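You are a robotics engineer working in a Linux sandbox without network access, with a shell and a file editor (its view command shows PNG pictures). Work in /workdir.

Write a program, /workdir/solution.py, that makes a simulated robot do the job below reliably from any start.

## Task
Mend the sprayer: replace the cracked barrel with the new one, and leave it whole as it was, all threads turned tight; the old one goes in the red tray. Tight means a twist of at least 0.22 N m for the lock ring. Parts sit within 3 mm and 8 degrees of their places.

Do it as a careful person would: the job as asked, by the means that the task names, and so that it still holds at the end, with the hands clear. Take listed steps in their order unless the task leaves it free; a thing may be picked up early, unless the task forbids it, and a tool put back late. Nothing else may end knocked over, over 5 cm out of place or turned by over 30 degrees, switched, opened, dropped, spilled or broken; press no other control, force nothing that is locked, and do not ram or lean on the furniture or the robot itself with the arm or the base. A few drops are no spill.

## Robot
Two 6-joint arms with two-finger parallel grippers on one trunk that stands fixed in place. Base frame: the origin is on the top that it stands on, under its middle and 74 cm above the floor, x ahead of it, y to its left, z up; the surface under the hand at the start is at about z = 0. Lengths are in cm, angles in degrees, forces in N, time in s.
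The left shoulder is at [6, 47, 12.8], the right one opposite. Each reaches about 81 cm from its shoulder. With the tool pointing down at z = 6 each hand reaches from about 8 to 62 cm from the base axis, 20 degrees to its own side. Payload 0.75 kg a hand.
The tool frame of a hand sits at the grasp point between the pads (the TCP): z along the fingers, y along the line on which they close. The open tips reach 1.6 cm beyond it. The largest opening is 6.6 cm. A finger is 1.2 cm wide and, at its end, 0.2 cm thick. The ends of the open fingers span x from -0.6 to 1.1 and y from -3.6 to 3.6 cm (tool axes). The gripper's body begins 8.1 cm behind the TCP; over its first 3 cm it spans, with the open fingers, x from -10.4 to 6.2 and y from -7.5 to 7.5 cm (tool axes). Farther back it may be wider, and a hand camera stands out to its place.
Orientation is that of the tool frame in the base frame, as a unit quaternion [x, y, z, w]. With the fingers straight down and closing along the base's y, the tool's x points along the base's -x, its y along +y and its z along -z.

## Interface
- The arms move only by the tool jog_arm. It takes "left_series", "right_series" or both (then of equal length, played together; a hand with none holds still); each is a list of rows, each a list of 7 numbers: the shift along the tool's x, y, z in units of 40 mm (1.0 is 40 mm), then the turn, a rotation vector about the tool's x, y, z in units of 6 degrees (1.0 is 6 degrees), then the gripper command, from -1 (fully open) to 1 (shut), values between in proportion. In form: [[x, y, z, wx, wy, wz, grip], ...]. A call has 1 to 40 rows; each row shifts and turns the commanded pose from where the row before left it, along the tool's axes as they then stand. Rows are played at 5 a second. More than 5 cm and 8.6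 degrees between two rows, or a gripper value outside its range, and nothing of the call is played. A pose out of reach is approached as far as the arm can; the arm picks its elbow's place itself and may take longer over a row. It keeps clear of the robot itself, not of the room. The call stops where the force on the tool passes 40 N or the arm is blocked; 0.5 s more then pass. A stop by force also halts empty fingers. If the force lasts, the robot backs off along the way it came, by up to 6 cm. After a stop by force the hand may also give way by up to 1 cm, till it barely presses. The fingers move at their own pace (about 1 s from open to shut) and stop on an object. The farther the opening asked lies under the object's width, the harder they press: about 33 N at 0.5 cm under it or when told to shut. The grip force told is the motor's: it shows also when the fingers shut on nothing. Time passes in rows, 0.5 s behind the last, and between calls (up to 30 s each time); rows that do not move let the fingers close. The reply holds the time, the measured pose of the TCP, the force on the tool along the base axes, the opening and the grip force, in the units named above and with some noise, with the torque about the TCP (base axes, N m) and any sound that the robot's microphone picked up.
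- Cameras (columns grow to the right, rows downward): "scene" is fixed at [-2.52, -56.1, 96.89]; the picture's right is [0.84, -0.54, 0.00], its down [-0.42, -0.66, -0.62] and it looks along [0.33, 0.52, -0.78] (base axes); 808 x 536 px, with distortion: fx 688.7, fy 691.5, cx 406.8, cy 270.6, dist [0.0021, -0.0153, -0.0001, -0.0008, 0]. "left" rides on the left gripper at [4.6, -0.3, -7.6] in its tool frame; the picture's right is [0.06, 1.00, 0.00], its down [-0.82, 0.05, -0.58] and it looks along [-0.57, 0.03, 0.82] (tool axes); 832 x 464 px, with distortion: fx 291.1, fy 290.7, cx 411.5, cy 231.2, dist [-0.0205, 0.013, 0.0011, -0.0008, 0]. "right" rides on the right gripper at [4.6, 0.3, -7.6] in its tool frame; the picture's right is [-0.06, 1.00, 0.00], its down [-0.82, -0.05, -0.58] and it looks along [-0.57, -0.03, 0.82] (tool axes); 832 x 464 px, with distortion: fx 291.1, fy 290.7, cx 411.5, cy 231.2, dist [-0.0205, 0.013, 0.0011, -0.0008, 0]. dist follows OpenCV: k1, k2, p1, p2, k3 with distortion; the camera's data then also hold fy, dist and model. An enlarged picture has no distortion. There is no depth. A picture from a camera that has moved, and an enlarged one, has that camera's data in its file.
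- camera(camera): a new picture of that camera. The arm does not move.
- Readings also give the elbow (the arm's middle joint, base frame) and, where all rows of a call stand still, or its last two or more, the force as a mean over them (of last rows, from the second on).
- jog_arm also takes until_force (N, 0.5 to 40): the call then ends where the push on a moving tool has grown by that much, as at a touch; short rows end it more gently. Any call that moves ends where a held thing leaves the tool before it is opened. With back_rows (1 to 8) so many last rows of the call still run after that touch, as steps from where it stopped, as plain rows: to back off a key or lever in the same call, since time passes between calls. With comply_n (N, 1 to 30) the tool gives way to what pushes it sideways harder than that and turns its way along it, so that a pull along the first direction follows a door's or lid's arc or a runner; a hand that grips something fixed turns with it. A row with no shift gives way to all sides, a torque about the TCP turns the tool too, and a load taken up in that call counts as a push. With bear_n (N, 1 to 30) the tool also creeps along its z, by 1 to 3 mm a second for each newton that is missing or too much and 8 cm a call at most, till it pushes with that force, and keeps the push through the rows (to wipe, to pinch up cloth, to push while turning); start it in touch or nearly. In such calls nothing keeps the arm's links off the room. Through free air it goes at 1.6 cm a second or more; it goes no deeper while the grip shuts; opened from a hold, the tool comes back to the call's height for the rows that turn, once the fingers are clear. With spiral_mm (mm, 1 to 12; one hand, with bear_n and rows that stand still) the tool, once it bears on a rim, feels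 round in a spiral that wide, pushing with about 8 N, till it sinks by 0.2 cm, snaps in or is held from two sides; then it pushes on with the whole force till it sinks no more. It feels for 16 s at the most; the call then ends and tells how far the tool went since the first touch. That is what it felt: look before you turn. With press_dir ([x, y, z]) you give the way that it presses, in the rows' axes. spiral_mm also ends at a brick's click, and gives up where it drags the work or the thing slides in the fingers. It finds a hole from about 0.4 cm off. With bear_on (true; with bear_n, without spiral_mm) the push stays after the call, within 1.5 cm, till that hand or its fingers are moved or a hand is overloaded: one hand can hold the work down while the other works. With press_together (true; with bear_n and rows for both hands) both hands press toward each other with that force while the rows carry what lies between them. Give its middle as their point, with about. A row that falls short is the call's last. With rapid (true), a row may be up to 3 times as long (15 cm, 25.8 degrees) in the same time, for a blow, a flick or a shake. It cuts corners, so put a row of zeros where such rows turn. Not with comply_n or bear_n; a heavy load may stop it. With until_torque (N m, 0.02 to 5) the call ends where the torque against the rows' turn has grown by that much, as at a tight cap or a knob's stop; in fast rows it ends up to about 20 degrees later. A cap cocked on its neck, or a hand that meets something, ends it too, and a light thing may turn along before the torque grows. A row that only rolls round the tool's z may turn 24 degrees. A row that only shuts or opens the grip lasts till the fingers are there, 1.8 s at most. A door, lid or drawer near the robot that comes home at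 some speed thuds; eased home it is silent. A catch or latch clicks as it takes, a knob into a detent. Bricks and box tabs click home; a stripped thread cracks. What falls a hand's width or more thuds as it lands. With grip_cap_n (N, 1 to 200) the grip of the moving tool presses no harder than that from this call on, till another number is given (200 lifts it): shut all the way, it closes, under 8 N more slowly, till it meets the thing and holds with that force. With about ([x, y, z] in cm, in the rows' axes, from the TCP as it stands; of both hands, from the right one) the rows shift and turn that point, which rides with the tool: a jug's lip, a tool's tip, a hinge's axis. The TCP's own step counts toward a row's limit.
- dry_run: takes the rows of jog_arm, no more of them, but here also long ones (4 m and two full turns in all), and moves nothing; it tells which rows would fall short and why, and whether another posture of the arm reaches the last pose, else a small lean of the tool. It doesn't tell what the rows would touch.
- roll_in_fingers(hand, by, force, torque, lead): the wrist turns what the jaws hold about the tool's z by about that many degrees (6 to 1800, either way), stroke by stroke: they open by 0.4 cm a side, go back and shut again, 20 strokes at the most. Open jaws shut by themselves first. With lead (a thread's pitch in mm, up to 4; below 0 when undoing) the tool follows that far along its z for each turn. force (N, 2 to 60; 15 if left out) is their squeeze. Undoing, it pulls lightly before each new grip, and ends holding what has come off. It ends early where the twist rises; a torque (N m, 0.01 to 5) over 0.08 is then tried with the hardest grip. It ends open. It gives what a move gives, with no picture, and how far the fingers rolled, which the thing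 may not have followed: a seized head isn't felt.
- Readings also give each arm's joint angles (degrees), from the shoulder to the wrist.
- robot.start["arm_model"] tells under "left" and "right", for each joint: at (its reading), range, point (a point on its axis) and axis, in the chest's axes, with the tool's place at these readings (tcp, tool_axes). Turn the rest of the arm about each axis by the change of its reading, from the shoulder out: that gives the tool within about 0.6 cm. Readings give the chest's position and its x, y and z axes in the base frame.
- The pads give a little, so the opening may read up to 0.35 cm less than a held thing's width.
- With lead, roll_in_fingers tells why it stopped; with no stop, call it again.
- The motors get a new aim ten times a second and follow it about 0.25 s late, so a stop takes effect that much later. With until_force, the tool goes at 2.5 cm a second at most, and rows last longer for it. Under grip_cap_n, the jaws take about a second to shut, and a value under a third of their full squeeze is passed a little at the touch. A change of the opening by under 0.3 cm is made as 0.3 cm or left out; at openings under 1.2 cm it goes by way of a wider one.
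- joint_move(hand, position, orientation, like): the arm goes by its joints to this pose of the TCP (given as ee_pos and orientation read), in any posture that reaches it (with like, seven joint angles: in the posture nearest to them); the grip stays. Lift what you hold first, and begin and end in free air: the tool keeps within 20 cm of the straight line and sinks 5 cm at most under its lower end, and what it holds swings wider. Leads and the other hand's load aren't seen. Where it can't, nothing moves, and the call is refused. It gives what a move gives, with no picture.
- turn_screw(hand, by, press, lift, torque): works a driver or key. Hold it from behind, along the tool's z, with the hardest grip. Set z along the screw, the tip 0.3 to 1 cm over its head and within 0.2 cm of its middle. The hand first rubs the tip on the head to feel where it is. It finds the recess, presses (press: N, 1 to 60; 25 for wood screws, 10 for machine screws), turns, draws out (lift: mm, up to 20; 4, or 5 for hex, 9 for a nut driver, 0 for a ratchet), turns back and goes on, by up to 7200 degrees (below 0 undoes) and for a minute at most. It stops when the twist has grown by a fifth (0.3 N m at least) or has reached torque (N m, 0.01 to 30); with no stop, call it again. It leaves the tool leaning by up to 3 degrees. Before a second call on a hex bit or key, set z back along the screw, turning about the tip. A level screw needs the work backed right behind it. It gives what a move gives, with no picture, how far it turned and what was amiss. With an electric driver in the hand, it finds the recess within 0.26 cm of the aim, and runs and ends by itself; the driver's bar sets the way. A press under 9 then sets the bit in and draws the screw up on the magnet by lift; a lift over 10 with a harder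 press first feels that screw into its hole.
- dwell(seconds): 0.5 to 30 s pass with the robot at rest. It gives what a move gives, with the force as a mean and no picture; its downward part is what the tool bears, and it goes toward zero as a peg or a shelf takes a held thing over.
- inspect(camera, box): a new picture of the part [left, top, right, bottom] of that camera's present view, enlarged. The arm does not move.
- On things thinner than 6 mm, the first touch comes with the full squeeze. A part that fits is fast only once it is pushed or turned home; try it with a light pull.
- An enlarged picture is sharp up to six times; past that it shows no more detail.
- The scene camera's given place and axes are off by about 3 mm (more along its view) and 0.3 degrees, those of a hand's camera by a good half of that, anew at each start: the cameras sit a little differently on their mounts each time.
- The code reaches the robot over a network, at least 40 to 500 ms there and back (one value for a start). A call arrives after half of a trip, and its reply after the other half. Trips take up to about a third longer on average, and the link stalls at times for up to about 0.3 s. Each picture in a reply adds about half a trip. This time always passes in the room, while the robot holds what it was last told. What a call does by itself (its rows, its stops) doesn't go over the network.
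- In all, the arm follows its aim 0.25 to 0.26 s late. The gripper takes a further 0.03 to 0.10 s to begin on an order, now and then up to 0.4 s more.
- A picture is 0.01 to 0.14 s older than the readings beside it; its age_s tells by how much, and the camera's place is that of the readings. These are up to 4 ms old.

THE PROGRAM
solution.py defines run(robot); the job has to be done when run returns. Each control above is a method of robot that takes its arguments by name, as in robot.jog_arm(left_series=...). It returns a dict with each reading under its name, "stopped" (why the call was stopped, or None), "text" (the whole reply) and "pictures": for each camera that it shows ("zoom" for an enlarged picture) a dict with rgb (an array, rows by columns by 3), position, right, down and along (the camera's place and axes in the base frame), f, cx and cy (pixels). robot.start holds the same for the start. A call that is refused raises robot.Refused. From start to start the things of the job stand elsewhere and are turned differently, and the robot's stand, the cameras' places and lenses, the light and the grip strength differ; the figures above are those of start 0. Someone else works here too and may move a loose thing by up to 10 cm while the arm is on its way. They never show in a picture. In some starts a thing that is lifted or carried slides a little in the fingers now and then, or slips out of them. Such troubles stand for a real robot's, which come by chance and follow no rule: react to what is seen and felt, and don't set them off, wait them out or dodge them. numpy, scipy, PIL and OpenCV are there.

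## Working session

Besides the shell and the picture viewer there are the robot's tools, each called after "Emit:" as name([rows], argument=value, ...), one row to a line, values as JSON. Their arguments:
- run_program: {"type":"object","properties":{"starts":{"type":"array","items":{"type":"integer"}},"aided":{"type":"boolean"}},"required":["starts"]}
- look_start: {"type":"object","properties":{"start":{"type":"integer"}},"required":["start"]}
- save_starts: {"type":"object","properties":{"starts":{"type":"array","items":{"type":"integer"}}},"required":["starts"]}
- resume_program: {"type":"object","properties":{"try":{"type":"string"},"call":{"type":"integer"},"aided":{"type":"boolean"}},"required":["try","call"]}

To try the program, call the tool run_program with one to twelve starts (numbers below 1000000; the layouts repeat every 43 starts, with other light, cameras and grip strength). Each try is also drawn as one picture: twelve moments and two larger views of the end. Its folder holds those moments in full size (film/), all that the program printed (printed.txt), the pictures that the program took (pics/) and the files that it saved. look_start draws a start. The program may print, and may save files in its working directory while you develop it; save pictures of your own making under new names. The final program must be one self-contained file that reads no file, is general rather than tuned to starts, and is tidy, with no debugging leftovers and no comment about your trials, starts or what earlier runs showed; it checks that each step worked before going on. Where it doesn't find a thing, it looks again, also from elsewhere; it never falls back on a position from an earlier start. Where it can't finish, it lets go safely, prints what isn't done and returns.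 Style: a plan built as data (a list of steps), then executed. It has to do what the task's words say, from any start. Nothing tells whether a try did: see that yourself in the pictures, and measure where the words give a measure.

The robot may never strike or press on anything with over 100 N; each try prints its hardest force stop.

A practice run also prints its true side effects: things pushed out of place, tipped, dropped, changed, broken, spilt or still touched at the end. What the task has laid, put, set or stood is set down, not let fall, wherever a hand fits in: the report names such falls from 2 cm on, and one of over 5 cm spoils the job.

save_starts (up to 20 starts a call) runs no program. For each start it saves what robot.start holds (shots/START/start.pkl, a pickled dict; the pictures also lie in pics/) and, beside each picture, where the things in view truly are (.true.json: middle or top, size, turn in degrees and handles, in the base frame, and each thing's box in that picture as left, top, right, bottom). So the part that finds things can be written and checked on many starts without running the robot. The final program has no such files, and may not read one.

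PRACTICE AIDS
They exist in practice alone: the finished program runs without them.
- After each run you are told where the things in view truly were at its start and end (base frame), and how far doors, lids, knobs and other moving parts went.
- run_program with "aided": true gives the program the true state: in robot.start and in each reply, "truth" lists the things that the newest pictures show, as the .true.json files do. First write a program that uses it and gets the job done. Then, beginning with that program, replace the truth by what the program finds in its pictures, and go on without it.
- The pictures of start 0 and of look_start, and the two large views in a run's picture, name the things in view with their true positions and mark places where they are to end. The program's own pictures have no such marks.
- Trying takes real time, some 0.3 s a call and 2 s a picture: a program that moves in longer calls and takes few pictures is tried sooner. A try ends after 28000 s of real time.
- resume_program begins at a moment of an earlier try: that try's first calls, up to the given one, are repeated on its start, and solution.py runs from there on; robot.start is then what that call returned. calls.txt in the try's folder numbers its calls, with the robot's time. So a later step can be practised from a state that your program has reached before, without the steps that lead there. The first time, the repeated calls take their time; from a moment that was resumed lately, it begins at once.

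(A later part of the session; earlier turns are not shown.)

Emit:
run_program(starts=[215,216,217,218,219,220,221,222,223,224,225,226], aided=true)

```text
start 215: the program ran to its end; ended at 641 s after 346 calls; force stops 0; side effects: none; picture: runs/043_start215/film.png
truly, at the start (base frame, cm): hand sprayer middle [31.4, 7.7, 7.9], turned -76.0 degrees; barrel middle [23.5, -10.9, 5.3], turned 38.0 degrees; dosing cup middle [31.4, 7.8, 18.5], turned -76.0 degrees; lock ring middle [31.4, 7.8, 15.9], turned -76.0 degrees; scrap top [37.3, 30.0, 0.4], turned -123.0 degrees; trap bucket middle [34.4, -40.0, 4.3], turned -90.0 degrees; lure basket middle [28.9, -57.5, 2.2], turned -90.0 degrees; red tray middle [37.3, 30.0, 1.2], turned -123.0 degrees; trap funnel middle [27.9, -25.0, 2.2], turned -90.0 degrees; leaflet middle [61.5, -40.0, 13.3], turned -90.0 degrees; leaflet middle [60.1, 5.3, 13.3], turned -91.0 degrees; trap roof middle [43.4, -25.0, 0.9], turned -90.0 degrees
truly, at the end (base frame, cm): hand sprayer middle [31.5, 7.8, 7.9], turned -75.0 degrees; dosing cup middle [31.4, 7.9, 18.5], turned -75.0 degrees; lock ring middle [31.5, 7.9, 15.9], turned -93.0 degrees; cracked barrel middle [36.1, 30.6, 5.7], turned -47.0 degrees; scrap top [37.3, 30.0, 0.4], turned -123.0 degrees; trap bucket middle [34.4, -40.0, 4.3], turned -90.0 degrees; lure basket middle [28.9, -57.5, 2.2], turned -90.0 degrees; trap funnel middle [27.9, -25.0, 2.2], turned -90.0 degrees; red tray middle [37.3, 30.0, 1.2], turned -123.0 degrees; leaflet middle [61.5, -40.0, 13.3], turned -90.0 degrees; trap roof middle [43.4, -25.0, 0.9], turned -90.0 degrees
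DROPPED plunger step 11 [22.6  21.29 20.94]
put in the plunger: dropped

start 216: the program ran to its end; ended at 680 s after 371 calls; force stops 0; side effects: none; picture: runs/043_start216/film.png
truly, at the start (base frame, cm): hand sprayer middle [25.2, 6.7, 7.9], turned -67.0 degrees; barrel middle [23.5, -9.2, 5.3], turned 162.0 degrees; dosing cup middle [25.2, 6.8, 18.5], turned -67.0 degrees; lock ring middle [25.2, 6.8, 15.9], turned -67.0 degrees; scrap top [31.3, 32.6, 0.4], turned -97.0 degrees; trap bucket middle [34.4, -40.0, 4.3], turned -90.0 degrees; red tray middle [31.3, 32.6, 1.2], turned -97.0 degrees; lure basket middle [28.9, -57.5, 2.2], turned -90.0 degrees; trap funnel middle [27.9, -25.0, 2.2], turned -90.0 degrees; leaflet middle [61.5, -40.0, 13.3], turned -90.0 degrees; leaflet middle [58.5, 15.3, 13.3], turned -99.0 degrees; trap roof middle [43.4, -25.0, 0.9], turned -90.0 degrees
truly, at the end (base frame, cm): hand sprayer middle [23.9, 6.6, 7.9], turned -66.0 degrees; dosing cup middle [23.8, 6.7, 18.5], turned -66.0 degrees; lock ring middle [23.8, 6.7, 15.9], turned -70.0 degrees; cracked barrel middle [31.3, 32.6, 5.7], turned -52.0 degrees; scrap top [31.3, 32.7, 0.4], turned -96.0 degrees; trap bucket middle [34.4, -40.0, 4.3], turned -90.0 degrees; lure basket middle [28.9, -57.5, 2.2], turned -90.0 degrees; red tray middle [31.3, 32.7, 1.2], turned -96.0 degrees; trap funnel middle [27.9, -25.0, 2.2], turned -90.0 degrees; leaflet middle [61.5, -40.0, 13.3], turned -90.0 degrees; trap roof middle [43.4, -25.0, 0.9], turned -90.0 degrees
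DROPPED new barrel step 8 [36.65 17.83  5.79]
put in the new barrel: dropped
put in the new barrel: the new barrel isn't where it was
put in the new barrel: the new barrel isn't where it was

start 217: the program ran to its end; ended at 711 s after 375 calls; force stops 0; side effects: none; picture: runs/043_start217/film.png
truly, at the start (base frame, cm): hand sprayer middle [43.6, -7.6, 7.9], turned -82.0 degrees; barrel middle [30.2, -14.0, 5.8], turned -79.0 degrees; dosing cup middle [43.5, -7.5, 18.5], turned -82.0 degrees; lock ring middle [43.5, -7.5, 15.9], turned -82.0 degrees; scrap top [23.0, 8.6, 0.4], turned 1.0 degrees; trap funnel middle [27.9, -35.0, 2.2], turned -90.0 degrees; trap roof middle [43.4, -35.0, 0.9], turned -90.0 degrees; trap bucket middle [34.4, -50.0, 4.3], turned -90.0 degrees; red tray middle [23.0, 8.6, 1.2], turned 1.0 degrees
truly, at the end (base frame, cm): hand sprayer middle [42.7, -7.2, 7.9], turned -82.0 degrees; dosing cup middle [42.6, -7.1, 18.5], turned -81.0 degrees; lock ring middle [42.6, -7.1, 15.9], turned -94.0 degrees; cracked barrel middle [23.2, 8.5, 5.7], turned -104.0 degrees; scrap top [23.0, 8.6, 0.4], turned 1.0 degrees; trap bucket middle [34.4, -50.0, 4.3], turned -90.0 degrees; trap funnel middle [27.9, -35.0, 2.2], turned -90.0 degrees; lure basket middle [28.9, -67.5, 2.2], turned -90.0 degrees; trap roof middle [43.4, -35.0, 0.9], turned -90.0 degrees; leaflet middle [61.5, -50.0, 13.3], turned -90.0 degrees
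DROPPED plunger step 11 [31.41 36.25  7.42]
put in the plunger: dropped

start 218: the program ran to its end; ended at 739 s after 367 calls; force stops 0; side effects: none; picture: runs/043_start218/film.png
truly, at the start (base frame, cm): hand sprayer middle [34.5, -6.0, 7.9], turned -83.0 degrees; barrel middle [20.7, -16.7, 5.3], turned -68.0 degrees; dosing cup middle [34.5, -5.8, 18.5], turned -83.0 degrees; lock ring middle [34.5, -5.8, 15.9], turned -83.0 degrees; scrap top [32.7, 18.4, 0.4], turned -116.0 degrees; red tray middle [32.7, 18.4, 1.2], turned -116.0 degrees; trap funnel middle [27.9, -40.0, 2.2], turned -90.0 degrees; leaflet middle [58.8, -8.2, 13.3], turned -82.0 degrees; trap roof middle [43.4, -40.0, 0.9], turned -90.0 degrees
truly, at the end (base frame, cm): hand sprayer middle [34.9, -6.1, 7.9], turned -85.0 degrees; dosing cup middle [34.9, -6.0, 18.5], turned -148.0 degrees; lock ring middle [34.9, -6.0, 15.9], turned 112.0 degrees; cracked barrel middle [32.7, 18.4, 5.7], turned -70.0 degrees; scrap top [32.7, 18.4, 0.4], turned -116.0 degrees; trap bucket middle [34.4, -55.0, 4.3], turned -90.0 degrees; trap funnel middle [27.9, -40.0, 2.2], turned -90.0 degrees; trap roof middle [43.4, -40.0, 0.9], turned -90.0 degrees; lure basket middle [28.9, -72.5, 2.2], turned -90.0 degrees; leaflet middle [61.5, -55.0, 13.3], turned -90.0 degrees; red tray middle [32.7, 18.4, 1.2], turned -116.0 degrees
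DROPPED lock ring step 6 [37.64 34.46 19.55]
unscrew the lock ring: dropped
put on the dosing cup: the dosing cup isn't where it was

start 219: the program ran to its end; ended at 648 s after 325 calls; force stops 0; side effects: none; picture: runs/043_start219/film.png
truly, at the start (base frame, cm): hand sprayer middle [23.2, -13.6, 7.9], turned -69.0 degrees; barrel middle [37.1, -16.9, 5.3], turned -42.0 degrees; dosing cup middle [23.1, -13.5, 18.5], turned -69.0 degrees; lock ring middle [23.1, -13.5, 15.9], turned -69.0 degrees; scrap top [31.7, 7.3, 0.4], turned -112.0 degrees; trap funnel middle [27.9, -50.0, 2.2], turned -90.0 degrees; trap roof middle [43.4, -50.0, 0.9], turned -90.0 degrees; trap bucket middle [34.4, -65.0, 4.3], turned -90.0 degrees; leaflet middle [59.3, -11.5, 13.3], turned -90.0 degrees
truly, at the end (base frame, cm): hand sprayer middle [23.1, -13.0, 7.9], turned -71.0 degrees; dosing cup middle [23.1, -12.9, 18.5], turned -159.0 degrees; lock ring middle [23.1, -12.9, 15.9], turned -88.0 degrees; cracked barrel middle [31.9, 7.2, 5.7], turned -37.0 degrees; scrap top [31.7, 7.3, 0.4], turned -112.0 degrees; trap funnel middle [27.9, -50.0, 2.2], turned -90.0 degrees; trap bucket middle [34.4, -65.0, 4.3], turned -90.0 degrees; trap roof middle [43.4, -50.0, 0.9], turned -90.0 degrees; leaflet middle [61.5, -65.0, 13.3], turned -90.0 degrees
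DROPPED dosing cup step 12 [32.43 15.41 10.11]
put on the dosing cup: dropped

start 220: the program ran to its end; ended at 800 s after 358 calls; force stops 0; side effects: none; picture: runs/043_start220/film.png
truly, at the start (base frame, cm): hand sprayer middle [31.3, 7.9, 7.9], turned -83.0 degrees; barrel middle [18.1, -6.4, 1.8], turned -87.0 degrees; dosing cup middle [31.3, 8.0, 18.5], turned -83.0 degrees; lock ring middle [31.3, 8.0, 15.9], turned -83.0 degrees; scrap top [32.6, 30.6, 0.4], turned -64.0 degrees; trap bucket middle [29.4, -40.0, 4.3], turned -90.0 degrees; red tray middle [32.6, 30.6, 1.2], turned -64.0 degrees; lure basket middle [23.9, -57.5, 2.2], turned -90.0 degrees; leaflet middle [54.6, 21.3, 13.3], turned -85.0 degrees; leaflet middle [56.5, -40.0, 13.3], turned -90.0 degrees; trap funnel middle [22.9, -25.0, 2.2], turned -90.0 degrees; trap roof middle [38.4, -25.0, 0.9], turned -90.0 degrees
truly, at the end (base frame, cm): hand sprayer middle [31.7, 7.6, 7.9], turned -83.0 degrees; dosing cup middle [31.6, 7.7, 18.5], turned -84.0 degrees; lock ring middle [31.7, 7.7, 15.9], turned -152.0 degrees; cracked barrel middle [32.6, 30.5, 5.7], turned -48.0 degrees; scrap top [32.6, 30.6, 0.4], turned -64.0 degrees; trap bucket middle [29.4, -40.0, 4.3], turned -90.0 degrees; lure basket middle [23.9, -57.5, 2.2], turned -90.0 degrees; red tray middle [32.6, 30.6, 1.2], turned -64.0 degrees; leaflet middle [56.5, -40.0, 13.3], turned -90.0 degrees; trap funnel middle [22.9, -25.0, 2.2], turned -90.0 degrees; trap roof middle [38.4, -25.0, 0.9], turned -90.0 degrees; leaflet middle [54.6, 21.3, 13.3], turned -85.0 degrees
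DROPPED plunger step 5 [15.44 11.97 19.01]
take out the plunger: dropped
put on the lock ring: the lock ring isn't where it was
put in the plunger: the plunger isn't where it was

start 221: the program ran to its end; ended at 1022 s after 505 calls; force stops 2, the hardest at 43 N; side effects: none; picture: runs/043_start221/film.png
truly, at the start (base frame, cm): hand sprayer middle [22.9, -5.7, 7.9], turned -87.0 degrees; barrel middle [33.7, 0.7, 5.3], turned -129.0 degrees; dosing cup middle [22.9, -5.6, 18.5], turned -87.0 degrees; lock ring middle [22.9, -5.6, 15.9], turned -87.0 degrees; scrap top [28.5, 15.5, 0.4], turned -103.0 degrees; leaflet middle [60.0, -7.8, 13.3], turned -90.0 degrees; trap funnel middle [27.9, -40.0, 2.2], turned -90.0 degrees; red tray middle [28.5, 15.5, 1.2], turned -103.0 degrees
truly, at the end (base frame, cm): hand sprayer middle [24.6, -4.3, 7.9], turned -91.0 degrees; dosing cup middle [24.6, -4.2, 18.5], turned -75.0 degrees; lock ring middle [24.6, -4.1, 15.9], turned -104.0 degrees; cracked barrel middle [43.2, 23.9, 5.7], turned -80.0 degrees; scrap top [43.1, 24.0, 0.4], turned -63.0 degrees; trap bucket middle [34.4, -55.0, 4.3], turned -90.0 degrees; trap funnel middle [27.9, -40.0, 2.2], turned -90.0 degrees; trap roof middle [43.4, -40.0, 0.9], turned -90.0 degrees; lure basket middle [28.9, -72.5, 2.2], turned -90.0 degrees; leaflet middle [61.5, -55.0, 13.3], turned -90.0 degrees; red tray middle [43.1, 24.0, 1.2], turned -63.0 degrees
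DROPPED dosing cup step 12 [31.28 18.22 13.28]
put on the dosing cup: dropped
put on the dosing cup: the fingers didn't close on the dosing cup
see that the cracked barrel is still in the tray: the right arm was stopped: stopped in row 3 (right hand): the force on the tool passed its limit at 43 N (the readings are from after the stop); the commanded pose is now the measured one
see that the cracked barrel is still in the tray: the right arm was stopped: stopped in row 3 (right hand): the force on the tool passed its limit at 40 N (the readings are from after the stop); the commanded pose is now the measured one
see that the cracked barrel is still in the tray: the right hand doesn't get to the tray

start 222: the program ran to its end; ended at 960 s after 432 calls; force stops 0; side effects: hs cracked was dropped, not set down; picture: runs/043_start222/film.png
truly, at the start (base frame, cm): hand sprayer middle [22.7, 3.0, 7.9], turned -89.0 degrees; barrel middle [33.2, 7.6, 5.3], turned 112.0 degrees; dosing cup middle [22.7, 3.1, 18.5], turned -89.0 degrees; lock ring middle [22.7, 3.1, 15.9], turned -89.0 degrees; scrap top [33.4, 33.0, 0.4], turned -55.0 degrees; trap bucket middle [29.4, -40.0, 4.3], turned -90.0 degrees; lure basket middle [23.9, -57.5, 2.2], turned -90.0 degrees; red tray middle [33.4, 33.0, 1.2], turned -55.0 degrees; leaflet middle [55.6, 21.2, 13.3], turned -92.0 degrees; leaflet middle [56.5, -40.0, 13.3], turned -90.0 degrees; trap funnel middle [22.9, -25.0, 2.2], turned -90.0 degrees; trap roof middle [38.4, -25.0, 0.9], turned -90.0 degrees
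truly, at the end (base frame, cm): hand sprayer middle [22.9, 2.5, 7.9], turned -89.0 degrees; dosing cup middle [22.9, 2.7, 18.5], turned -89.0 degrees; lock ring middle [22.9, 2.6, 15.9], turned -111.0 degrees; cracked barrel middle [37.8, 33.4, 3.1], turned -92.0 degrees; scrap top [33.4, 33.0, 0.4], turned -55.0 degrees; trap bucket middle [29.4, -40.0, 4.3], turned -90.0 degrees; lure basket middle [23.9, -57.5, 2.2], turned -90.0 degrees; red tray middle [33.4, 33.0, 1.2], turned -55.0 degrees; leaflet middle [56.5, -40.0, 13.3], turned -90.0 degrees; trap funnel middle [22.9, -25.0, 2.2], turned -90.0 degrees; trap roof middle [38.4, -25.0, 0.9], turned -90.0 degrees; leaflet middle [55.6, 21.2, 13.3], turned -92.0 degrees
DROPPED cracked barrel step 7 [26.65 15.18 17.83]
put the cracked barrel in the red tray: dropped
put the cracked barrel in the red tray: the left arm was stopped: stopped in row 3 (left hand): the held thing left the tool; the commanded pose is now the measured one

start 223: the program ran to its end; ended at 811 s after 398 calls; force stops 0; side effects: none; picture: runs/043_start223/film.png
truly, at the start (base frame, cm): hand sprayer middle [26.1, 1.4, 7.9], turned -85.0 degrees; barrel middle [8.2, -7.9, 5.3], turned -165.0 degrees; dosing cup middle [26.1, 1.5, 18.5], turned -85.0 degrees; lock ring middle [26.1, 1.5, 15.9], turned -85.0 degrees; scrap top [16.1, 27.7, 0.4], turned -114.0 degrees; leaflet middle [46.2, 0.0, 13.3], turned -88.0 degrees; red tray middle [16.1, 27.7, 1.2], turned -114.0 degrees; trap funnel middle [17.9, -30.0, 2.2], turned -90.0 degrees; trap roof middle [33.4, -30.0, 0.9], turned -90.0 degrees
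truly, at the end (base frame, cm): hand sprayer middle [26.7, 2.1, 7.9], turned -85.0 degrees; dosing cup middle [26.7, 2.2, 18.5], turned -85.0 degrees; lock ring middle [26.7, 2.2, 15.9], turned -107.0 degrees; cracked barrel middle [16.5, 27.6, 5.7], turned -67.0 degrees; scrap top [16.1, 27.7, 0.4], turned -114.0 degrees; trap bucket middle [24.4, -45.0, 4.3], turned -90.0 degrees; leaflet middle [51.5, -45.0, 13.3], turned -90.0 degrees; lure basket middle [18.9, -62.5, 2.2], turned -90.0 degrees; trap funnel middle [17.9, -30.0, 2.2], turned -90.0 degrees; trap roof middle [33.4, -30.0, 0.9], turned -90.0 degrees; red tray middle [16.1, 27.7, 1.2], turned -114.0 degrees; leaflet middle [52.4, 61.0, 69.3], turned -90.0 degrees
DROPPED new barrel step 8 [ 9.   13.24 18.28]
put in the new barrel: dropped
put in the new barrel: the fingers didn't close on the sprayer's handle

start 224: the program ran to its end; ended at 780 s after 374 calls; force stops 0; side effects: none; picture: runs/043_start224/film.png
truly, at the start (base frame, cm): hand sprayer middle [27.7, 5.6, 7.9], turned -98.0 degrees; barrel middle [45.1, -4.1, 5.3], turned 31.0 degrees; dosing cup middle [27.7, 5.8, 18.5], turned -98.0 degrees; lock ring middle [27.7, 5.8, 15.9], turned -98.0 degrees; scrap top [35.2, 31.0, 0.4], turned -90.0 degrees; trap bucket middle [34.4, -45.0, 4.3], turned -90.0 degrees; lure basket middle [28.9, -62.5, 2.2], turned -90.0 degrees; red tray middle [35.2, 31.0, 1.2], turned -90.0 degrees; trap funnel middle [27.9, -30.0, 2.2], turned -90.0 degrees; leaflet middle [60.4, 10.5, 13.3], turned -88.0 degrees; trap roof middle [43.4, -30.0, 0.9], turned -90.0 degrees; leaflet middle [61.5, -45.0, 13.3], turned -90.0 degrees
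truly, at the end (base frame, cm): hand sprayer middle [27.8, 5.5, 7.9], turned -99.0 degrees; dosing cup middle [27.8, 5.6, 18.5], turned 174.0 degrees; lock ring middle [27.8, 5.6, 15.9], turned -109.0 degrees; cracked barrel middle [35.5, 30.9, 5.7], turned -75.0 degrees; scrap top [35.2, 31.0, 0.4], turned -90.0 degrees; trap bucket middle [34.4, -45.0, 4.3], turned -90.0 degrees; lure basket middle [28.9, -62.5, 2.2], turned -90.0 degrees; trap funnel middle [27.9, -30.0, 2.2], turned -90.0 degrees; red tray middle [35.2, 31.0, 1.2], turned -90.0 degrees; trap roof middle [43.4, -30.0, 0.9], turned -90.0 degrees; leaflet middle [61.5, -45.0, 13.3], turned -90.0 degrees
DROPPED new barrel step 8 [16.09  8.74 18.74]
put in the new barrel: dropped
put on the dosing cup: the dosing cup isn't where it was

start 225: the program ran to its end; ended at 831 s after 423 calls; force stops 0; side effects: hs cup on the floor; picture: runs/043_start225/film.png
truly, at the start (base frame, cm): hand sprayer middle [23.4, 1.4, 7.9], turned -65.0 degrees; barrel middle [44.1, 9.7, 5.3], turned 7.0 degrees; dosing cup middle [23.3, 1.5, 18.5], turned -65.0 degrees; lock ring middle [23.3, 1.5, 15.9], turned -65.0 degrees; scrap top [32.0, 25.3, 0.4], turned -95.0 degrees; trap bucket middle [34.4, -45.0, 4.3], turned -90.0 degrees; red tray middle [32.0, 25.3, 1.2], turned -95.0 degrees; lure basket middle [28.9, -62.5, 2.2], turned -90.0 degrees; trap funnel middle [27.9, -30.0, 2.2], turned -90.0 degrees; trap roof middle [43.4, -30.0, 0.9], turned -90.0 degrees; leaflet middle [61.5, -45.0, 13.3], turned -90.0 degrees; leaflet middle [60.2, 8.9, 13.3], turned -90.0 degrees
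truly, at the end (base frame, cm): hand sprayer middle [16.2, 6.4, 7.9], turned -62.0 degrees; barrel middle [16.1, 6.5, 12.6], turned -64.0 degrees; pump plunger middle [16.1, 6.5, 15.4], turned -67.0 degrees; dosing cup middle [-65.6, -12.2, -71.7], turned -21.0 degrees; lock ring middle [16.1, 6.5, 15.9], turned -79.0 degrees; cracked barrel middle [32.0, 25.2, 5.7], turned -7.0 degrees; scrap top [32.0, 25.3, 0.4], turned -95.0 degrees; trap bucket middle [34.4, -45.0, 4.3], turned -90.0 degrees; lure basket middle [28.9, -62.5, 2.2], turned -90.0 degrees; trap funnel middle [27.9, -30.0, 2.2], turned -90.0 degrees; red tray middle [32.0, 25.3, 1.2], turned -95.0 degrees; trap roof middle [43.4, -30.0, 0.9], turned -90.0 degrees; leaflet middle [61.5, -45.0, 13.3], turned -90.0 degrees
DROPPED dosing cup step 12 [27.62 19.04 25.33]
put on the dosing cup: dropped
put on the dosing cup: the dosing cup isn't where it was
put on the dosing cup: the dosing cup is out of the hands' reach
put on the dosing cup: the dosing cup is out of the hands' reach
put on the dosing cup: the dosing cup is out of the hands' reach
put on the dosing cup: the dosing cup is out of the hands' reach
not done: put on the dosing cup; slide the sprayer back and see that it is whole; see that the cracked barrel is still in the tray; take the hands clear

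start 226: the program ran to its end; ended at 655 s after 372 calls; force stops 0; side effects: none; picture: runs/043_start226/film.png
truly, at the start (base frame, cm): hand sprayer middle [20.2, -18.5, 7.9], turned -77.0 degrees; barrel middle [26.1, -34.0, 5.3], turned 24.0 degrees; dosing cup middle [20.2, -18.3, 18.5], turned -77.0 degrees; lock ring middle [20.2, -18.3, 15.9], turned -77.0 degrees; scrap top [32.6, 5.6, 0.4], turned -84.0 degrees; trap funnel middle [22.9, -45.0, 2.2], turned -90.0 degrees; trap roof middle [38.4, -45.0, 0.9], turned -90.0 degrees; trap bucket middle [29.4, -60.0, 4.3], turned -90.0 degrees
truly, at the end (base frame, cm): hand sprayer middle [20.4, -18.8, 7.9], turned -77.0 degrees; dosing cup middle [20.4, -18.7, 18.5], turned -77.0 degrees; lock ring middle [20.4, -18.7, 15.9], turned -109.0 degrees; cracked barrel middle [32.7, 5.6, 5.7], turned -37.0 degrees; scrap top [32.6, 5.6, 0.4], turned -84.0 degrees; trap funnel middle [22.9, -45.0, 2.2], turned -90.0 degrees; trap bucket middle [29.4, -60.0, 4.3], turned -90.0 degrees; trap roof middle [38.4, -45.0, 0.9], turned -90.0 degrees; leaflet middle [56.5, -60.0, 13.3], turned -90.0 degrees; lure basket middle [23.9, -77.5, 2.2], turned -90.0 degrees
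DROPPED plunger step 11 [31.72 18.85 19.33]
put in the plunger: dropped
```

```bash
cd /workdir; awk '/STEP 12/,0' runs/043_start221/trace.txt | grep -v "errors \|settle\|bear L\|open [LR]\|locate sprayer" | cut -c1-175 | head -170
```

```text
290  570.1  === STEP 12 put on the dosing cup real 1112 s
290  570.1  install dosing cup
290  570.1   look_for dosing cup
290  570.1   bring dosing cup
290  570.1   hold_sprayer
290  570.1   pick_up L dosing cup <[38.18 27.08 -0.05] y-30 t0.0> <[0.15 0.   2.7 ] y180 t180.0>
291  574.6    travel L <[38.31 27.01  9.65] y150 t180.0> off [-0.07 -0.17 -0.71] 1.4 q [-32.  10. 104.  -1.  67.  -2.]
292  574.6    locate dosing cup m0.90 q0.91 s1.00 [38.15 27.09  2.06] y-29.6 t1.2 TRUE [38.7, 28.1, 2.1] y-45 t0
295  578.0    locate dosing cup m0.89 q0.89 s1.00 [38.13 27.04  2.05] y-29.5 t0.7 TRUE [38.7, 28.1, 2.1] y-45 t0
298  583.5    shut L [10] None [38.19 26.88  2.53] w4.61 F[ 1.1 -0.5  4.7] tw0.09 q6 -2.1
299  585.5   insert dosing cup
301  589.2        NOTE jog_arm ['heard: thud']
302  591.1     shut L [200] None [31.39 18.06 16.03] w0.00 F[ 0.1 -0.6 -5.5] tw-0.02 q6 -3.8
302  591.1     TROUBLE dropped
302  591.1  PRINT put on the dosing cup: dropped
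302  591.1  recover
304  594.8  === STEP 12 put on the dosing cup real 1155 s
304  594.8  install dosing cup
304  594.8   look_for dosing cup
304  594.8    find dosing cup
305  596.8     travel L <[23.37 27.2  21.  ] y131 t180.0> off [ 0.11 -0.13  0.86] 1.2 q [-49. -19. 111.   0.  86.   0.]
306  596.8      hunt dosing cup q0.73 s0.65 <[32.29 12.3   2.29] y77 t86.8> 2.1s
306  596.8     locate dosing cup m0.00 q0.00 s0.00 [0.   0.   2.05] y0.0 t0.0 TRUE [32.4, 15.5, 2.7] y4 t95
307  603.0     travel L <[19.29 17.91 21.  ] y-179 t180.0> off [-0.28  0.54 -0.22] 0.3 q [-66.  -8. 103.   0.  85. -67.]
308  603.0      hunt dosing cup q0.91 s0.38 <[30.06 15.06  2.41] y-11 t88.6> 1.7s
308  603.0     locate dosing cup m0.00 q0.00 s0.00 [0.   0.   2.05] y0.0 t0.0 TRUE [32.4, 15.5, 2.7] y4 t95
309  609.3     travel L <[33.11 30.04 21.  ] y81 t180.0> off [-0.03 -0.31 -0.04] 0.6 q [-32.  -7. 102.  -0.  85.  66.]
310  609.3      hunt dosing cup q0.80 s0.79 <[32.1  13.89 -0.07] y-0 t1.1> 1.1s
310  609.3     locate dosing cup m0.79 q0.82 s0.77 [32.11 13.73  1.82] y-0.2 t3.7 TRUE [32.4, 15.5, 2.7] y4 t95
311  615.7     travel L <[29. 47. 33.] y180 t180.0> off [ 0.45 -0.06 -0.38] 1.3 q [  0. -20.  91.  -0. 110.   1.]
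312  615.7      hunt dosing cup q0.72 s0.70 <[33.44 17.21  2.49] y73 t91.2> 2.2s
312  615.7     locate dosing cup m0.67 q0.73 s0.70 [32.79 15.35  2.58] y72.8 t92.0 TRUE [32.4, 15.5, 2.7] y4 t95
313  622.3     travel L <[25.04 24.51 21.  ] y130 t180.0> off [0.16 0.25 0.59] 1.5 q [-50. -13. 106.   1.  86.  -1.]
314  622.3     locate dosing cup m0.80 q0.98 s0.68 [31.91 14.87  3.31] y72.4 t93.8 TRUE [32.4, 15.5, 2.7] y4 t95
314  622.3   bring dosing cup
314  622.3    take_for dosing cup <bound method Handling.parking of <<run_path>.Job object at 0x7f0959101e80>>
314  622.3     pick_up L dosing cup <[32.53 16.82  3.44] y72 t93.8> <[-0.8  -0.06  2.14] y90 t90.0>
315  629.3      travel L <[31.66 14.31 11.08] y47 t176.2> off [-0.22  0.13 -0.51] 1.1 q [-54.  16.  92.   3.  75.  78.]
316  629.3      locate dosing cup m0.91 q0.97 s0.82 [31.78 14.38  2.77] y71.1 t94.8 TRUE [32.4, 15.5, 2.7] y4 t95
319  633.0      locate dosing cup m0.89 q0.96 s0.83 [31.67 14.34  2.72] y72.2 t94.6 TRUE [32.4, 15.5, 2.7] y4 t95
325  646.4      shut L [10] None [31.86 14.    4.04] w5.36 F[-1.7  1.7 26.9] tw0.15 q6 78.7
325  646.4      TROUBLE the fingers didn't close on the dosing cup
325  646.4  PRINT put on the dosing cup: the fingers didn't close on the dosing cup
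325  646.4  recover
327  649.6  === STEP 12 put on the dosing cup real 1269 s
327  649.6  install dosing cup
327  649.6   look_for dosing cup
327  649.6   bring dosing cup
327  649.6    take_for dosing cup <bound method Handling.parking of <<run_path>.Job object at 0x7f0959101e80>>
327  649.6     pick_up L dosing cup <[32.35 16.27  2.89] y72 t94.6> <[-0.74  0.    1.66] y0 t55.0>
328  653.1      travel L <[32.96 17.99  9.53] y71 t149.6> off [ 0.04 -0.4   0.59] 1.0 q [-33.   8. 111. -36.  59.  95.]
329  653.1      locate dosing cup m0.67 q0.73 s0.80 [32.06 15.06  2.8 ] y69.7 t92.9 TRUE [32.7, 15.6, 2.7] y-10 t94
332  657.8      locate dosing cup m0.75 q0.79 s0.81 [32.05 15.04  2.65] y74.2 t93.0 TRUE [32.7, 15.6, 2.7] y-10 t94
335  668.0      shut L [10] None [32.03 15.33  3.36] w4.86 F[ 1.6 -0.3  4.6] tw-0.13 q6 105.5
336  670.1    park L
337  679.3        NOTE jog_arm ['heard: thud']
338  681.5     travel L <[27.61 29.    7.15] y180 t145.0> off [ 0.42 -0.27  1.12] 2.1 q [-61. -16. 145.  49.  42. -97.]
339  681.5     hold q0.78 s0.85 /10 foot [ 2.16 -0.11  0.41] axis [-47.14   0.03  32.57] mid [28.58 28.59  6.73] TRUE [29.4, 29.9, 6.7] y-106 t91 h 6.85
339  681.5     set_down L <[25.95 29.    2.41] y0 t90.0>
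346  695.7      locate dosing cup m0.80 q0.80 s1.00 [28.1  28.49  2.47] y-179.7 t92.6 TRUE [29.1, 29.8, 2.3] y114 t95
346  695.7    take_for dosing cup <bound method Handling.parking of <<run_path>.Job object at 0x7f0959101e80>>
346  695.7     pick_up L dosing cup <[26.05 28.48  2.57] y-180 t92.6> <[-0.57  0.    2.58] y180 t125.0>
347  702.0      travel L <[32.92 28.51  8.57] y-180 t142.4> off [-0.13 -0.31  0.38] 1.1 q [-25.  21.  96. -16.  96. -22.]
348  702.0      locate dosing cup m0.94 q0.94 s1.00 [28.54 29.02  2.24] y-179.5 t93.8 TRUE [29.1, 29.8, 2.3] y114 t95
351  705.6      locate dosing cup m0.93 q0.94 s1.00 [28.48 29.01  2.2 ] y-179.9 t93.5 TRUE [29.1, 29.8, 2.3] y114 t95
354  711.4      shut L [10] None [28.94 29.07  2.59] w4.54 F[ 7.4 -3.7 -0.9] tw0.01 q6 -19.9
355  713.3    park L
356  718.6     travel L <[24.28 29.49  6.58] y60 t125.0> off [ 0.15 -0.23  0.58] 0.8 q [ -8.   5. 137. -52.  75. 145.]
357  718.6     hold q0.66 s0.85 /10 foot [1.45 0.19 2.39] axis [-32.33  -3.21 -47.2 ] mid [24.3  28.87  6.51] TRUE [25.0, 29.5, 6.9] y-107 t3 h 4.81
357  718.6     set_down L <[24. 29.  0.] y-120 t0.0>
363  730.4      locate dosing cup m0.97 q1.00 s1.00 [24.93 29.84  1.75] y-119.7 t1.7 TRUE [25.4, 30.5, 2.1] y-118 t0
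363  730.4   hold_sprayer
363  730.4   pick_up L dosing cup <[24.93 29.84 -0.3 ] y-120 t0.0> <[0.15 0.   2.7 ] y180 t180.0>
364  733.4    travel L <[24.85 29.71  9.4 ] y60 t180.0> off [ 0.41 -0.02  0.23] 0.7 q [-42. -13. 130.   1.  62.  77.]
365  733.4    locate dosing cup m0.98 q0.98 s1.00 [25.05 29.55  1.99] y-119.7 t1.5 TRUE [25.4, 30.5, 2.1] y-118 t0
368  736.9    locate dosing cup m0.96 q0.96 s1.00 [25.   29.55  2.  ] y-119.7 t1.5 TRUE [25.4, 30.5, 2.1] y-118 t0
371  742.2    shut L [10] None [25.   29.55  2.5 ] w4.72 F[ 2.1 -1.8  1.3] tw-0.03 q6 77.3
372  744.1   insert dosing cup
373  748.8    travel L <[11.65  6.05 24.94] y104 t179.2> off [0.18 0.14 0.29] 0.7 q [-82.  11.  72.   1.  97.  -6.]
374  748.8    hold q0.93 s0.68 /1 foot [-0.12  0.14  2.48] axis [ -1.27  -0.67 -57.28] mid [11.99  6.05 24.8 ] TRUE [13.2, 6.9, 24.9] y-74 t1 h 22.93
376  750.9    hold q0.93 s0.68 /1 foot [-0.06  0.1   2.5 ] axis [ -1.45  -0.63 -57.28] mid [11.6   6.12 23.33] TRUE [12.8, 6.9, 23.4] y-73 t1 h 21.44
377  753.2    eases_to 16.50 0.55
383  762.6   spot dosing cup 16.5 q0.94 h16.51 t1; q0.93 h16.53 t1; q0.65 h17.57 t2; q0.62 h18.32 t4; q0.61 h19.29 t3; TRUE [12.9, 6.8, 18.5] y-73 t0
383  762.6  PRINT done: put on the dosing cup
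383  762.6  === STEP 13 slide the sprayer back and see that it is whole real 1478 s
383  762.6  install dosing cup
383  762.6   look_for dosing cup
383  762.6  put_sprayer_back
384  767.0   travel L <[29. 47. 33.] y180 t180.0> off [ 0.11  0.18 -0.04] 1.4 q [  2. -21.  91.  -1. 110.   1.]
385  767.0    hunt red tray q0.00 s0.00 <[0. 0. 0.] y0 t0.0> 0.1s
385  767.0   locate red tray m0.01 q0.01 s0.51 [32.18 14.75  0.48] y85.8 t0.0 TRUE [43.1, 24.0, 1.2] y-63 t0
385  767.0   shift_sprayer <[23.21 -5.62  0.  ] y-88 t0.0>
385  767.0    slide <[23.21 -5.62  0.  ] y-88 t0.0>
389  776.0    let_go_of_sprayer
391  779.7   let_go_of_sprayer
391  779.7   find sprayer [R]
392  784.5    travel R <[ 18.64 -16.74  27.  ] y-113 t180.0> off [ 0.01 -0.21 -0.52] 0.7 q [67. -6. 89. -0. 97.  0.]
393  784.5  find sprayer [R]
394  786.6   travel R <[ 19.68 -15.89  27.  ] y-114 t180.0> off [-0.27 -0.19  0.69] 1.0 q [67. -4. 86. -0. 98.  0.]
395  786.6  spot dosing cup 16.5 q0.84 h16.68 t1; q0.79 h16.76 t1; q0.82 h16.82 t1; q0.52 h19.02 t11; q0.38 h19.89 t6; TRUE [24.3, -4.6, 18.5] y-71 t0
395  786.6  PRINT done: slide the sprayer back and see that it is whole
395  786.6  === STEP 14 see that the cracked barrel is still in the tray real 1514 s
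395  786.6  keep_in_tray cracked barrel
395  786.6    find red tray
396  790.7     travel R <[ 29. -47.  33.] y180 t180.0> off [ 0.36 -0.08 -0.25] 1.1 q [ -1. -20.  91.   1. 110.  -0.]
397  793.4     travel L <[21.61 24.08 21.  ] y124 t180.0> off [0.   0.11 0.15] 0.8 q [-56. -16. 110.   1.  86.  -1.]
398  793.4      hunt red tray q0.37 s0.74 <[39.94 24.38 -0.11] y27 t0.6> 0.7s
398  793.4     locate red tray m0.32 q0.37 s0.74 [39.94 24.37  1.09] y27.3 t0.6 TRUE [43.1, 24.0, 1.2] y-63 t0
399  797.5     travel L <[16.43 15.36 21.  ] y174 t180.0> off [-0.04  0.38 -0.47] 0.9 q [-72.  -5. 100.   0.  86. -65.]
400  797.5      hunt red tray q0.98 s1.00 <[42.87 23.43 -0.02] y117 t2.1> 0.9s
400  797.5     locate red tray m0.84 q0.98 s1.00 [42.88 23.48  1.17] y116.8 t2.1 TRUE [43.1, 24.0, 1.2] y-63 t0
400  797.5    find cracked barrel
401  802.0     travel L <[21.54 24.11 21.  ] y124 t180.0> off [-0.01 -0.46 -0.19] 0.5 q [-56. -14. 109.  -0.  85.  -1.]
402  802.0      hunt cracked barrel q0.26 s0.71 <[31.36 -5.11 -0.04] y0 t0.2> 0.5s
402  802.0     locate cracked barrel m0.07 q0.07 s1.00 [25.2  16.05  5.24] y-42.0 t0.4 TRUE [33.0, -15.7, 1.8] y-74 t87
403  805.8     travel L <[16.35 15.4  21.  ] y174 t180.0> off [-0.16  0.43  0.18] 0.4 q [-72.  -6. 100.   0.  86. -66.]
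404  805.8      hunt cracked barrel q0.00 s0.00 <[0. 0. 0.] y0 t0.0> 0.1s
404  805.8     locate cracked barrel m0.16 q0.18 s1.00 [30.5  17.86  6.1 ] y-42.0 t0.7 TRUE [33.0, -15.7, 1.8] y-74 t87
405  810.3     travel L <[31.56 25.73 21.  ] y74 t180.0> off [-0.29 -0.22 -0.09] 0.6 q [-40.  -5.  99.  -0.  86.  66.]
406  810.3      hunt cracked barrel q0.53 s0.48 <[-6.7  32.37  1.58] y-90 t90.0> 1.0s
406  810.3     locate cracked barrel m0.07 q0.08 s1.00 [27.96 14.09  5.72] y-42.0 t0.6 TRUE [33.0, -15.7, 1.8] y-74 t87
407  817.1     travel L <[29. 47. 33.] y180 t180.0> off [ 0.42  0.16 -0.51] 1.1 q [  1. -20.  92.  -1. 109.   1.]
408  817.1      hunt cracked barrel q0.35 s1.00 <[ 36.94 -14.79  -0.13] y1 t2.9> 2.0s
408  817.1     locate cracked barrel m0.29 q0.35 s1.00 [ 36.8  -14.57   5.16] y0.7 t2.9 TRUE [33.0, -15.7, 1.8] y-74 t87
409  823.2     travel L <[22.91 10.87 21.  ] y115 t180.0> off [-0.03  0.32 -0.14] 1.7 q [-66.   8.  84.   1.  89.  -1.]
410  823.2      hunt cracked barrel q0.48 s0.59 <[ 40.81 -20.05   1.61] y-163 t90.0> 1.2s
410  823.2     locate cracked barrel m0.07 q0.07 s1.00 [28.05 13.89  5.31] y-42.0 t0.2 TRUE [33.0, -15.7, 1.8] y-74 t87
411  829.2     travel L <[29. 47. 33.] y180 t180.0> off [ 0.41 -0.25 -0.67] 1.5 q [  1. -21.  93.  -1. 108.   0.]
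412  831.6     travel R <[ 20.07 -31.01  21.  ] y-131 t180.0> off [ 0.09  0.04 -0.04] 0.6 q [ 49. -27. 120.  -1.  88.   1.]
413  831.6      hunt cracked barrel q0.89 s1.00 <[ 38.47 -14.38   1.03] y-167 t88.1> 1.6s
413  831.6     locate cracked barrel m0.72 q0.92 s1.00 [ 33.16 -15.71   1.4 ] y-166.9 t87.2 TRUE [33.0, -15.7, 1.8] y-74 t87
413  831.6   in tray False [-30.62  26.31   1.43]
413  831.6   take_for cracked barrel <bound method Job.place_in_tray of <<run_path>.Job object at 0x7f0959101e80>>
413  831.6    let_go_of_sprayer
413  831.6    pick_up R cracked barrel <[ 38.31 -14.49   1.14] y-167 t87.2> <[-0.73  0.    6.15] y180 t105.0>
414  839.6     travel R <[ 30.93 -16.23   9.02] y13 t167.8> off [-0.02 -0.31  0.02] 0.7 q [  55.    6.  110.  -10.   55. -132.]
415  839.6     locate cracked barrel m0.79 q0.79 s0.82 [ 33.05 -15.87   1.75] y11.7 t90.2 TRUE [33.0, -15.7, 1.8] y-74 t87
419  847.0        NOTE jog_arm ['stopped in row 3 (right hand): the force on the tool passed its limit at 43 N (the readings are from after the stop); the commanded pose is no
419  847.0      TROUBLE the right arm was stopped: stopped in row 3 (right hand): the force on the tool passed its limit at 43 N (the readings are from after the stop); the co
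419  847.0  PRINT see that the cracked barrel is still in the tray: the right arm was stopped: stopped in row 3 (right hand): the force on the tool passed its limit at 43 N (t
419  847.0  recover
422  851.3   find sprayer
423  857.7    travel R <[ 29. -47.  33.] y180 t180.0> off [ 0.03 -0.3  -0.49] 1.8 q [ -2. -21.  92.   2. 109.  -2.]
424  861.4    travel L <[20.51  6.44 27.  ] y110 t180.0> off [ 0.15  0.13 -0.42] 1.0 q [-70.  16.  61.   1. 104.  -0.]
425  861.4  === STEP 14 see that the cracked barrel is still in the tray real 1580 s
425  861.4  keep_in_tray cracked barrel
425  861.4    find red tray
426  865.0     travel L <[32.76 29.93 21.  ] y147 t180.0> off [ 0.21 -0.32 -0.32] 0.9 q [-32.  -7. 102.  -1.  85.   1.]
427  865.0     locate red tray m0.98 q0.98 s1.00 [42.88 22.82  1.03] y118.0 t4.3 TRUE [43.1, 24.0, 1.2] y-63 t0
427  865.0    find cracked barrel
428  868.2     travel L <[29. 47. 33.] y180 t180.0> off [-0.25  0.17 -0.47] 0.9 q [  1. -22.  93.  -1. 109.   1.]
429  870.8     travel R <[ 25.18 -24.92  21.  ] y-131 t180.0> off [ 0.17 -0.1   0.5 ] 1.1 q [ 49. -13. 107.  -1.  86.   0.]
430  870.8     locate cracked barrel m0.87 q0.88 s1.00 [ 33.2  -15.79   1.19] y-166.5 t88.6 TRUE [33.0, -15.7, 1.8] y-74 t87
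430  870.8   in tray False [-29.57  26.65   1.35]
430  870.8   take_for cracked barrel <bound method Job.place_in_tray of <<run_path>.Job object at 0x7f0959101e80>>
430  870.8    let_go_of_sprayer
430  870.8    pick_up R cracked barrel <[ 38.35 -14.56   1.05] y-167 t88.6> <[-0.73  0.    6.15] y180 t105.0>
431  877.0     travel R <[ 30.79 -16.36   8.75] y13 t166.4> off [ 0.04  0.1  -0.14] 0.6 q [  56.    7.  111.  -12.   53. -131.]
432  877.0     locate cracked barrel m0.80 q0.81 s0.81 [ 33.05 -15.87   1.75] y12.9 t91.3 TRUE [33.0, -15.7, 1.8] y-74 t87
435  883.1        NOTE jog_arm ['stopped in row 3 (right hand): the force on the tool passed its limit at 40 N (the readings are from after the stop); the commanded pose is no
435  883.1      TROUBLE the right arm was stopped: stopped in row 3 (right hand): the force on the tool passed its limit at 40 N (the readings are from after the stop); the co
435  883.1  PRINT see that the cracked barrel is still in the tray: the right arm was stopped: stopped in row 3 (right hand): the force on the tool passed its limit at 40 N (t
435  883.1  recover
438  887.4   find sprayer
439  893.8    travel R <[ 29. -47.  33.] y180 t180.0> off [-0.06 -0.19 -0.12] 1.7 q [ -2. -21.  92.   2. 110.  -2.]
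440  897.3    travel L <[19.74  6.45 27.  ] y109 t180.0> off [-0.15  0.2  -0.45] 1.3 q [-72.  15.  62.   1. 103.  -0.]
441  897.3  === STEP 14 see that the cracked barrel is still in the tray real 1611 s
441  897.3  keep_in_tray cracked barrel
441  897.3    find red tray
442  900.9     travel L <[32.84 29.4  21.  ] y147 t180.0> off [ 0.44 -0.23 -0.42] 0.9 q [-33.  -6. 101.  -1.  85.   1.]
```

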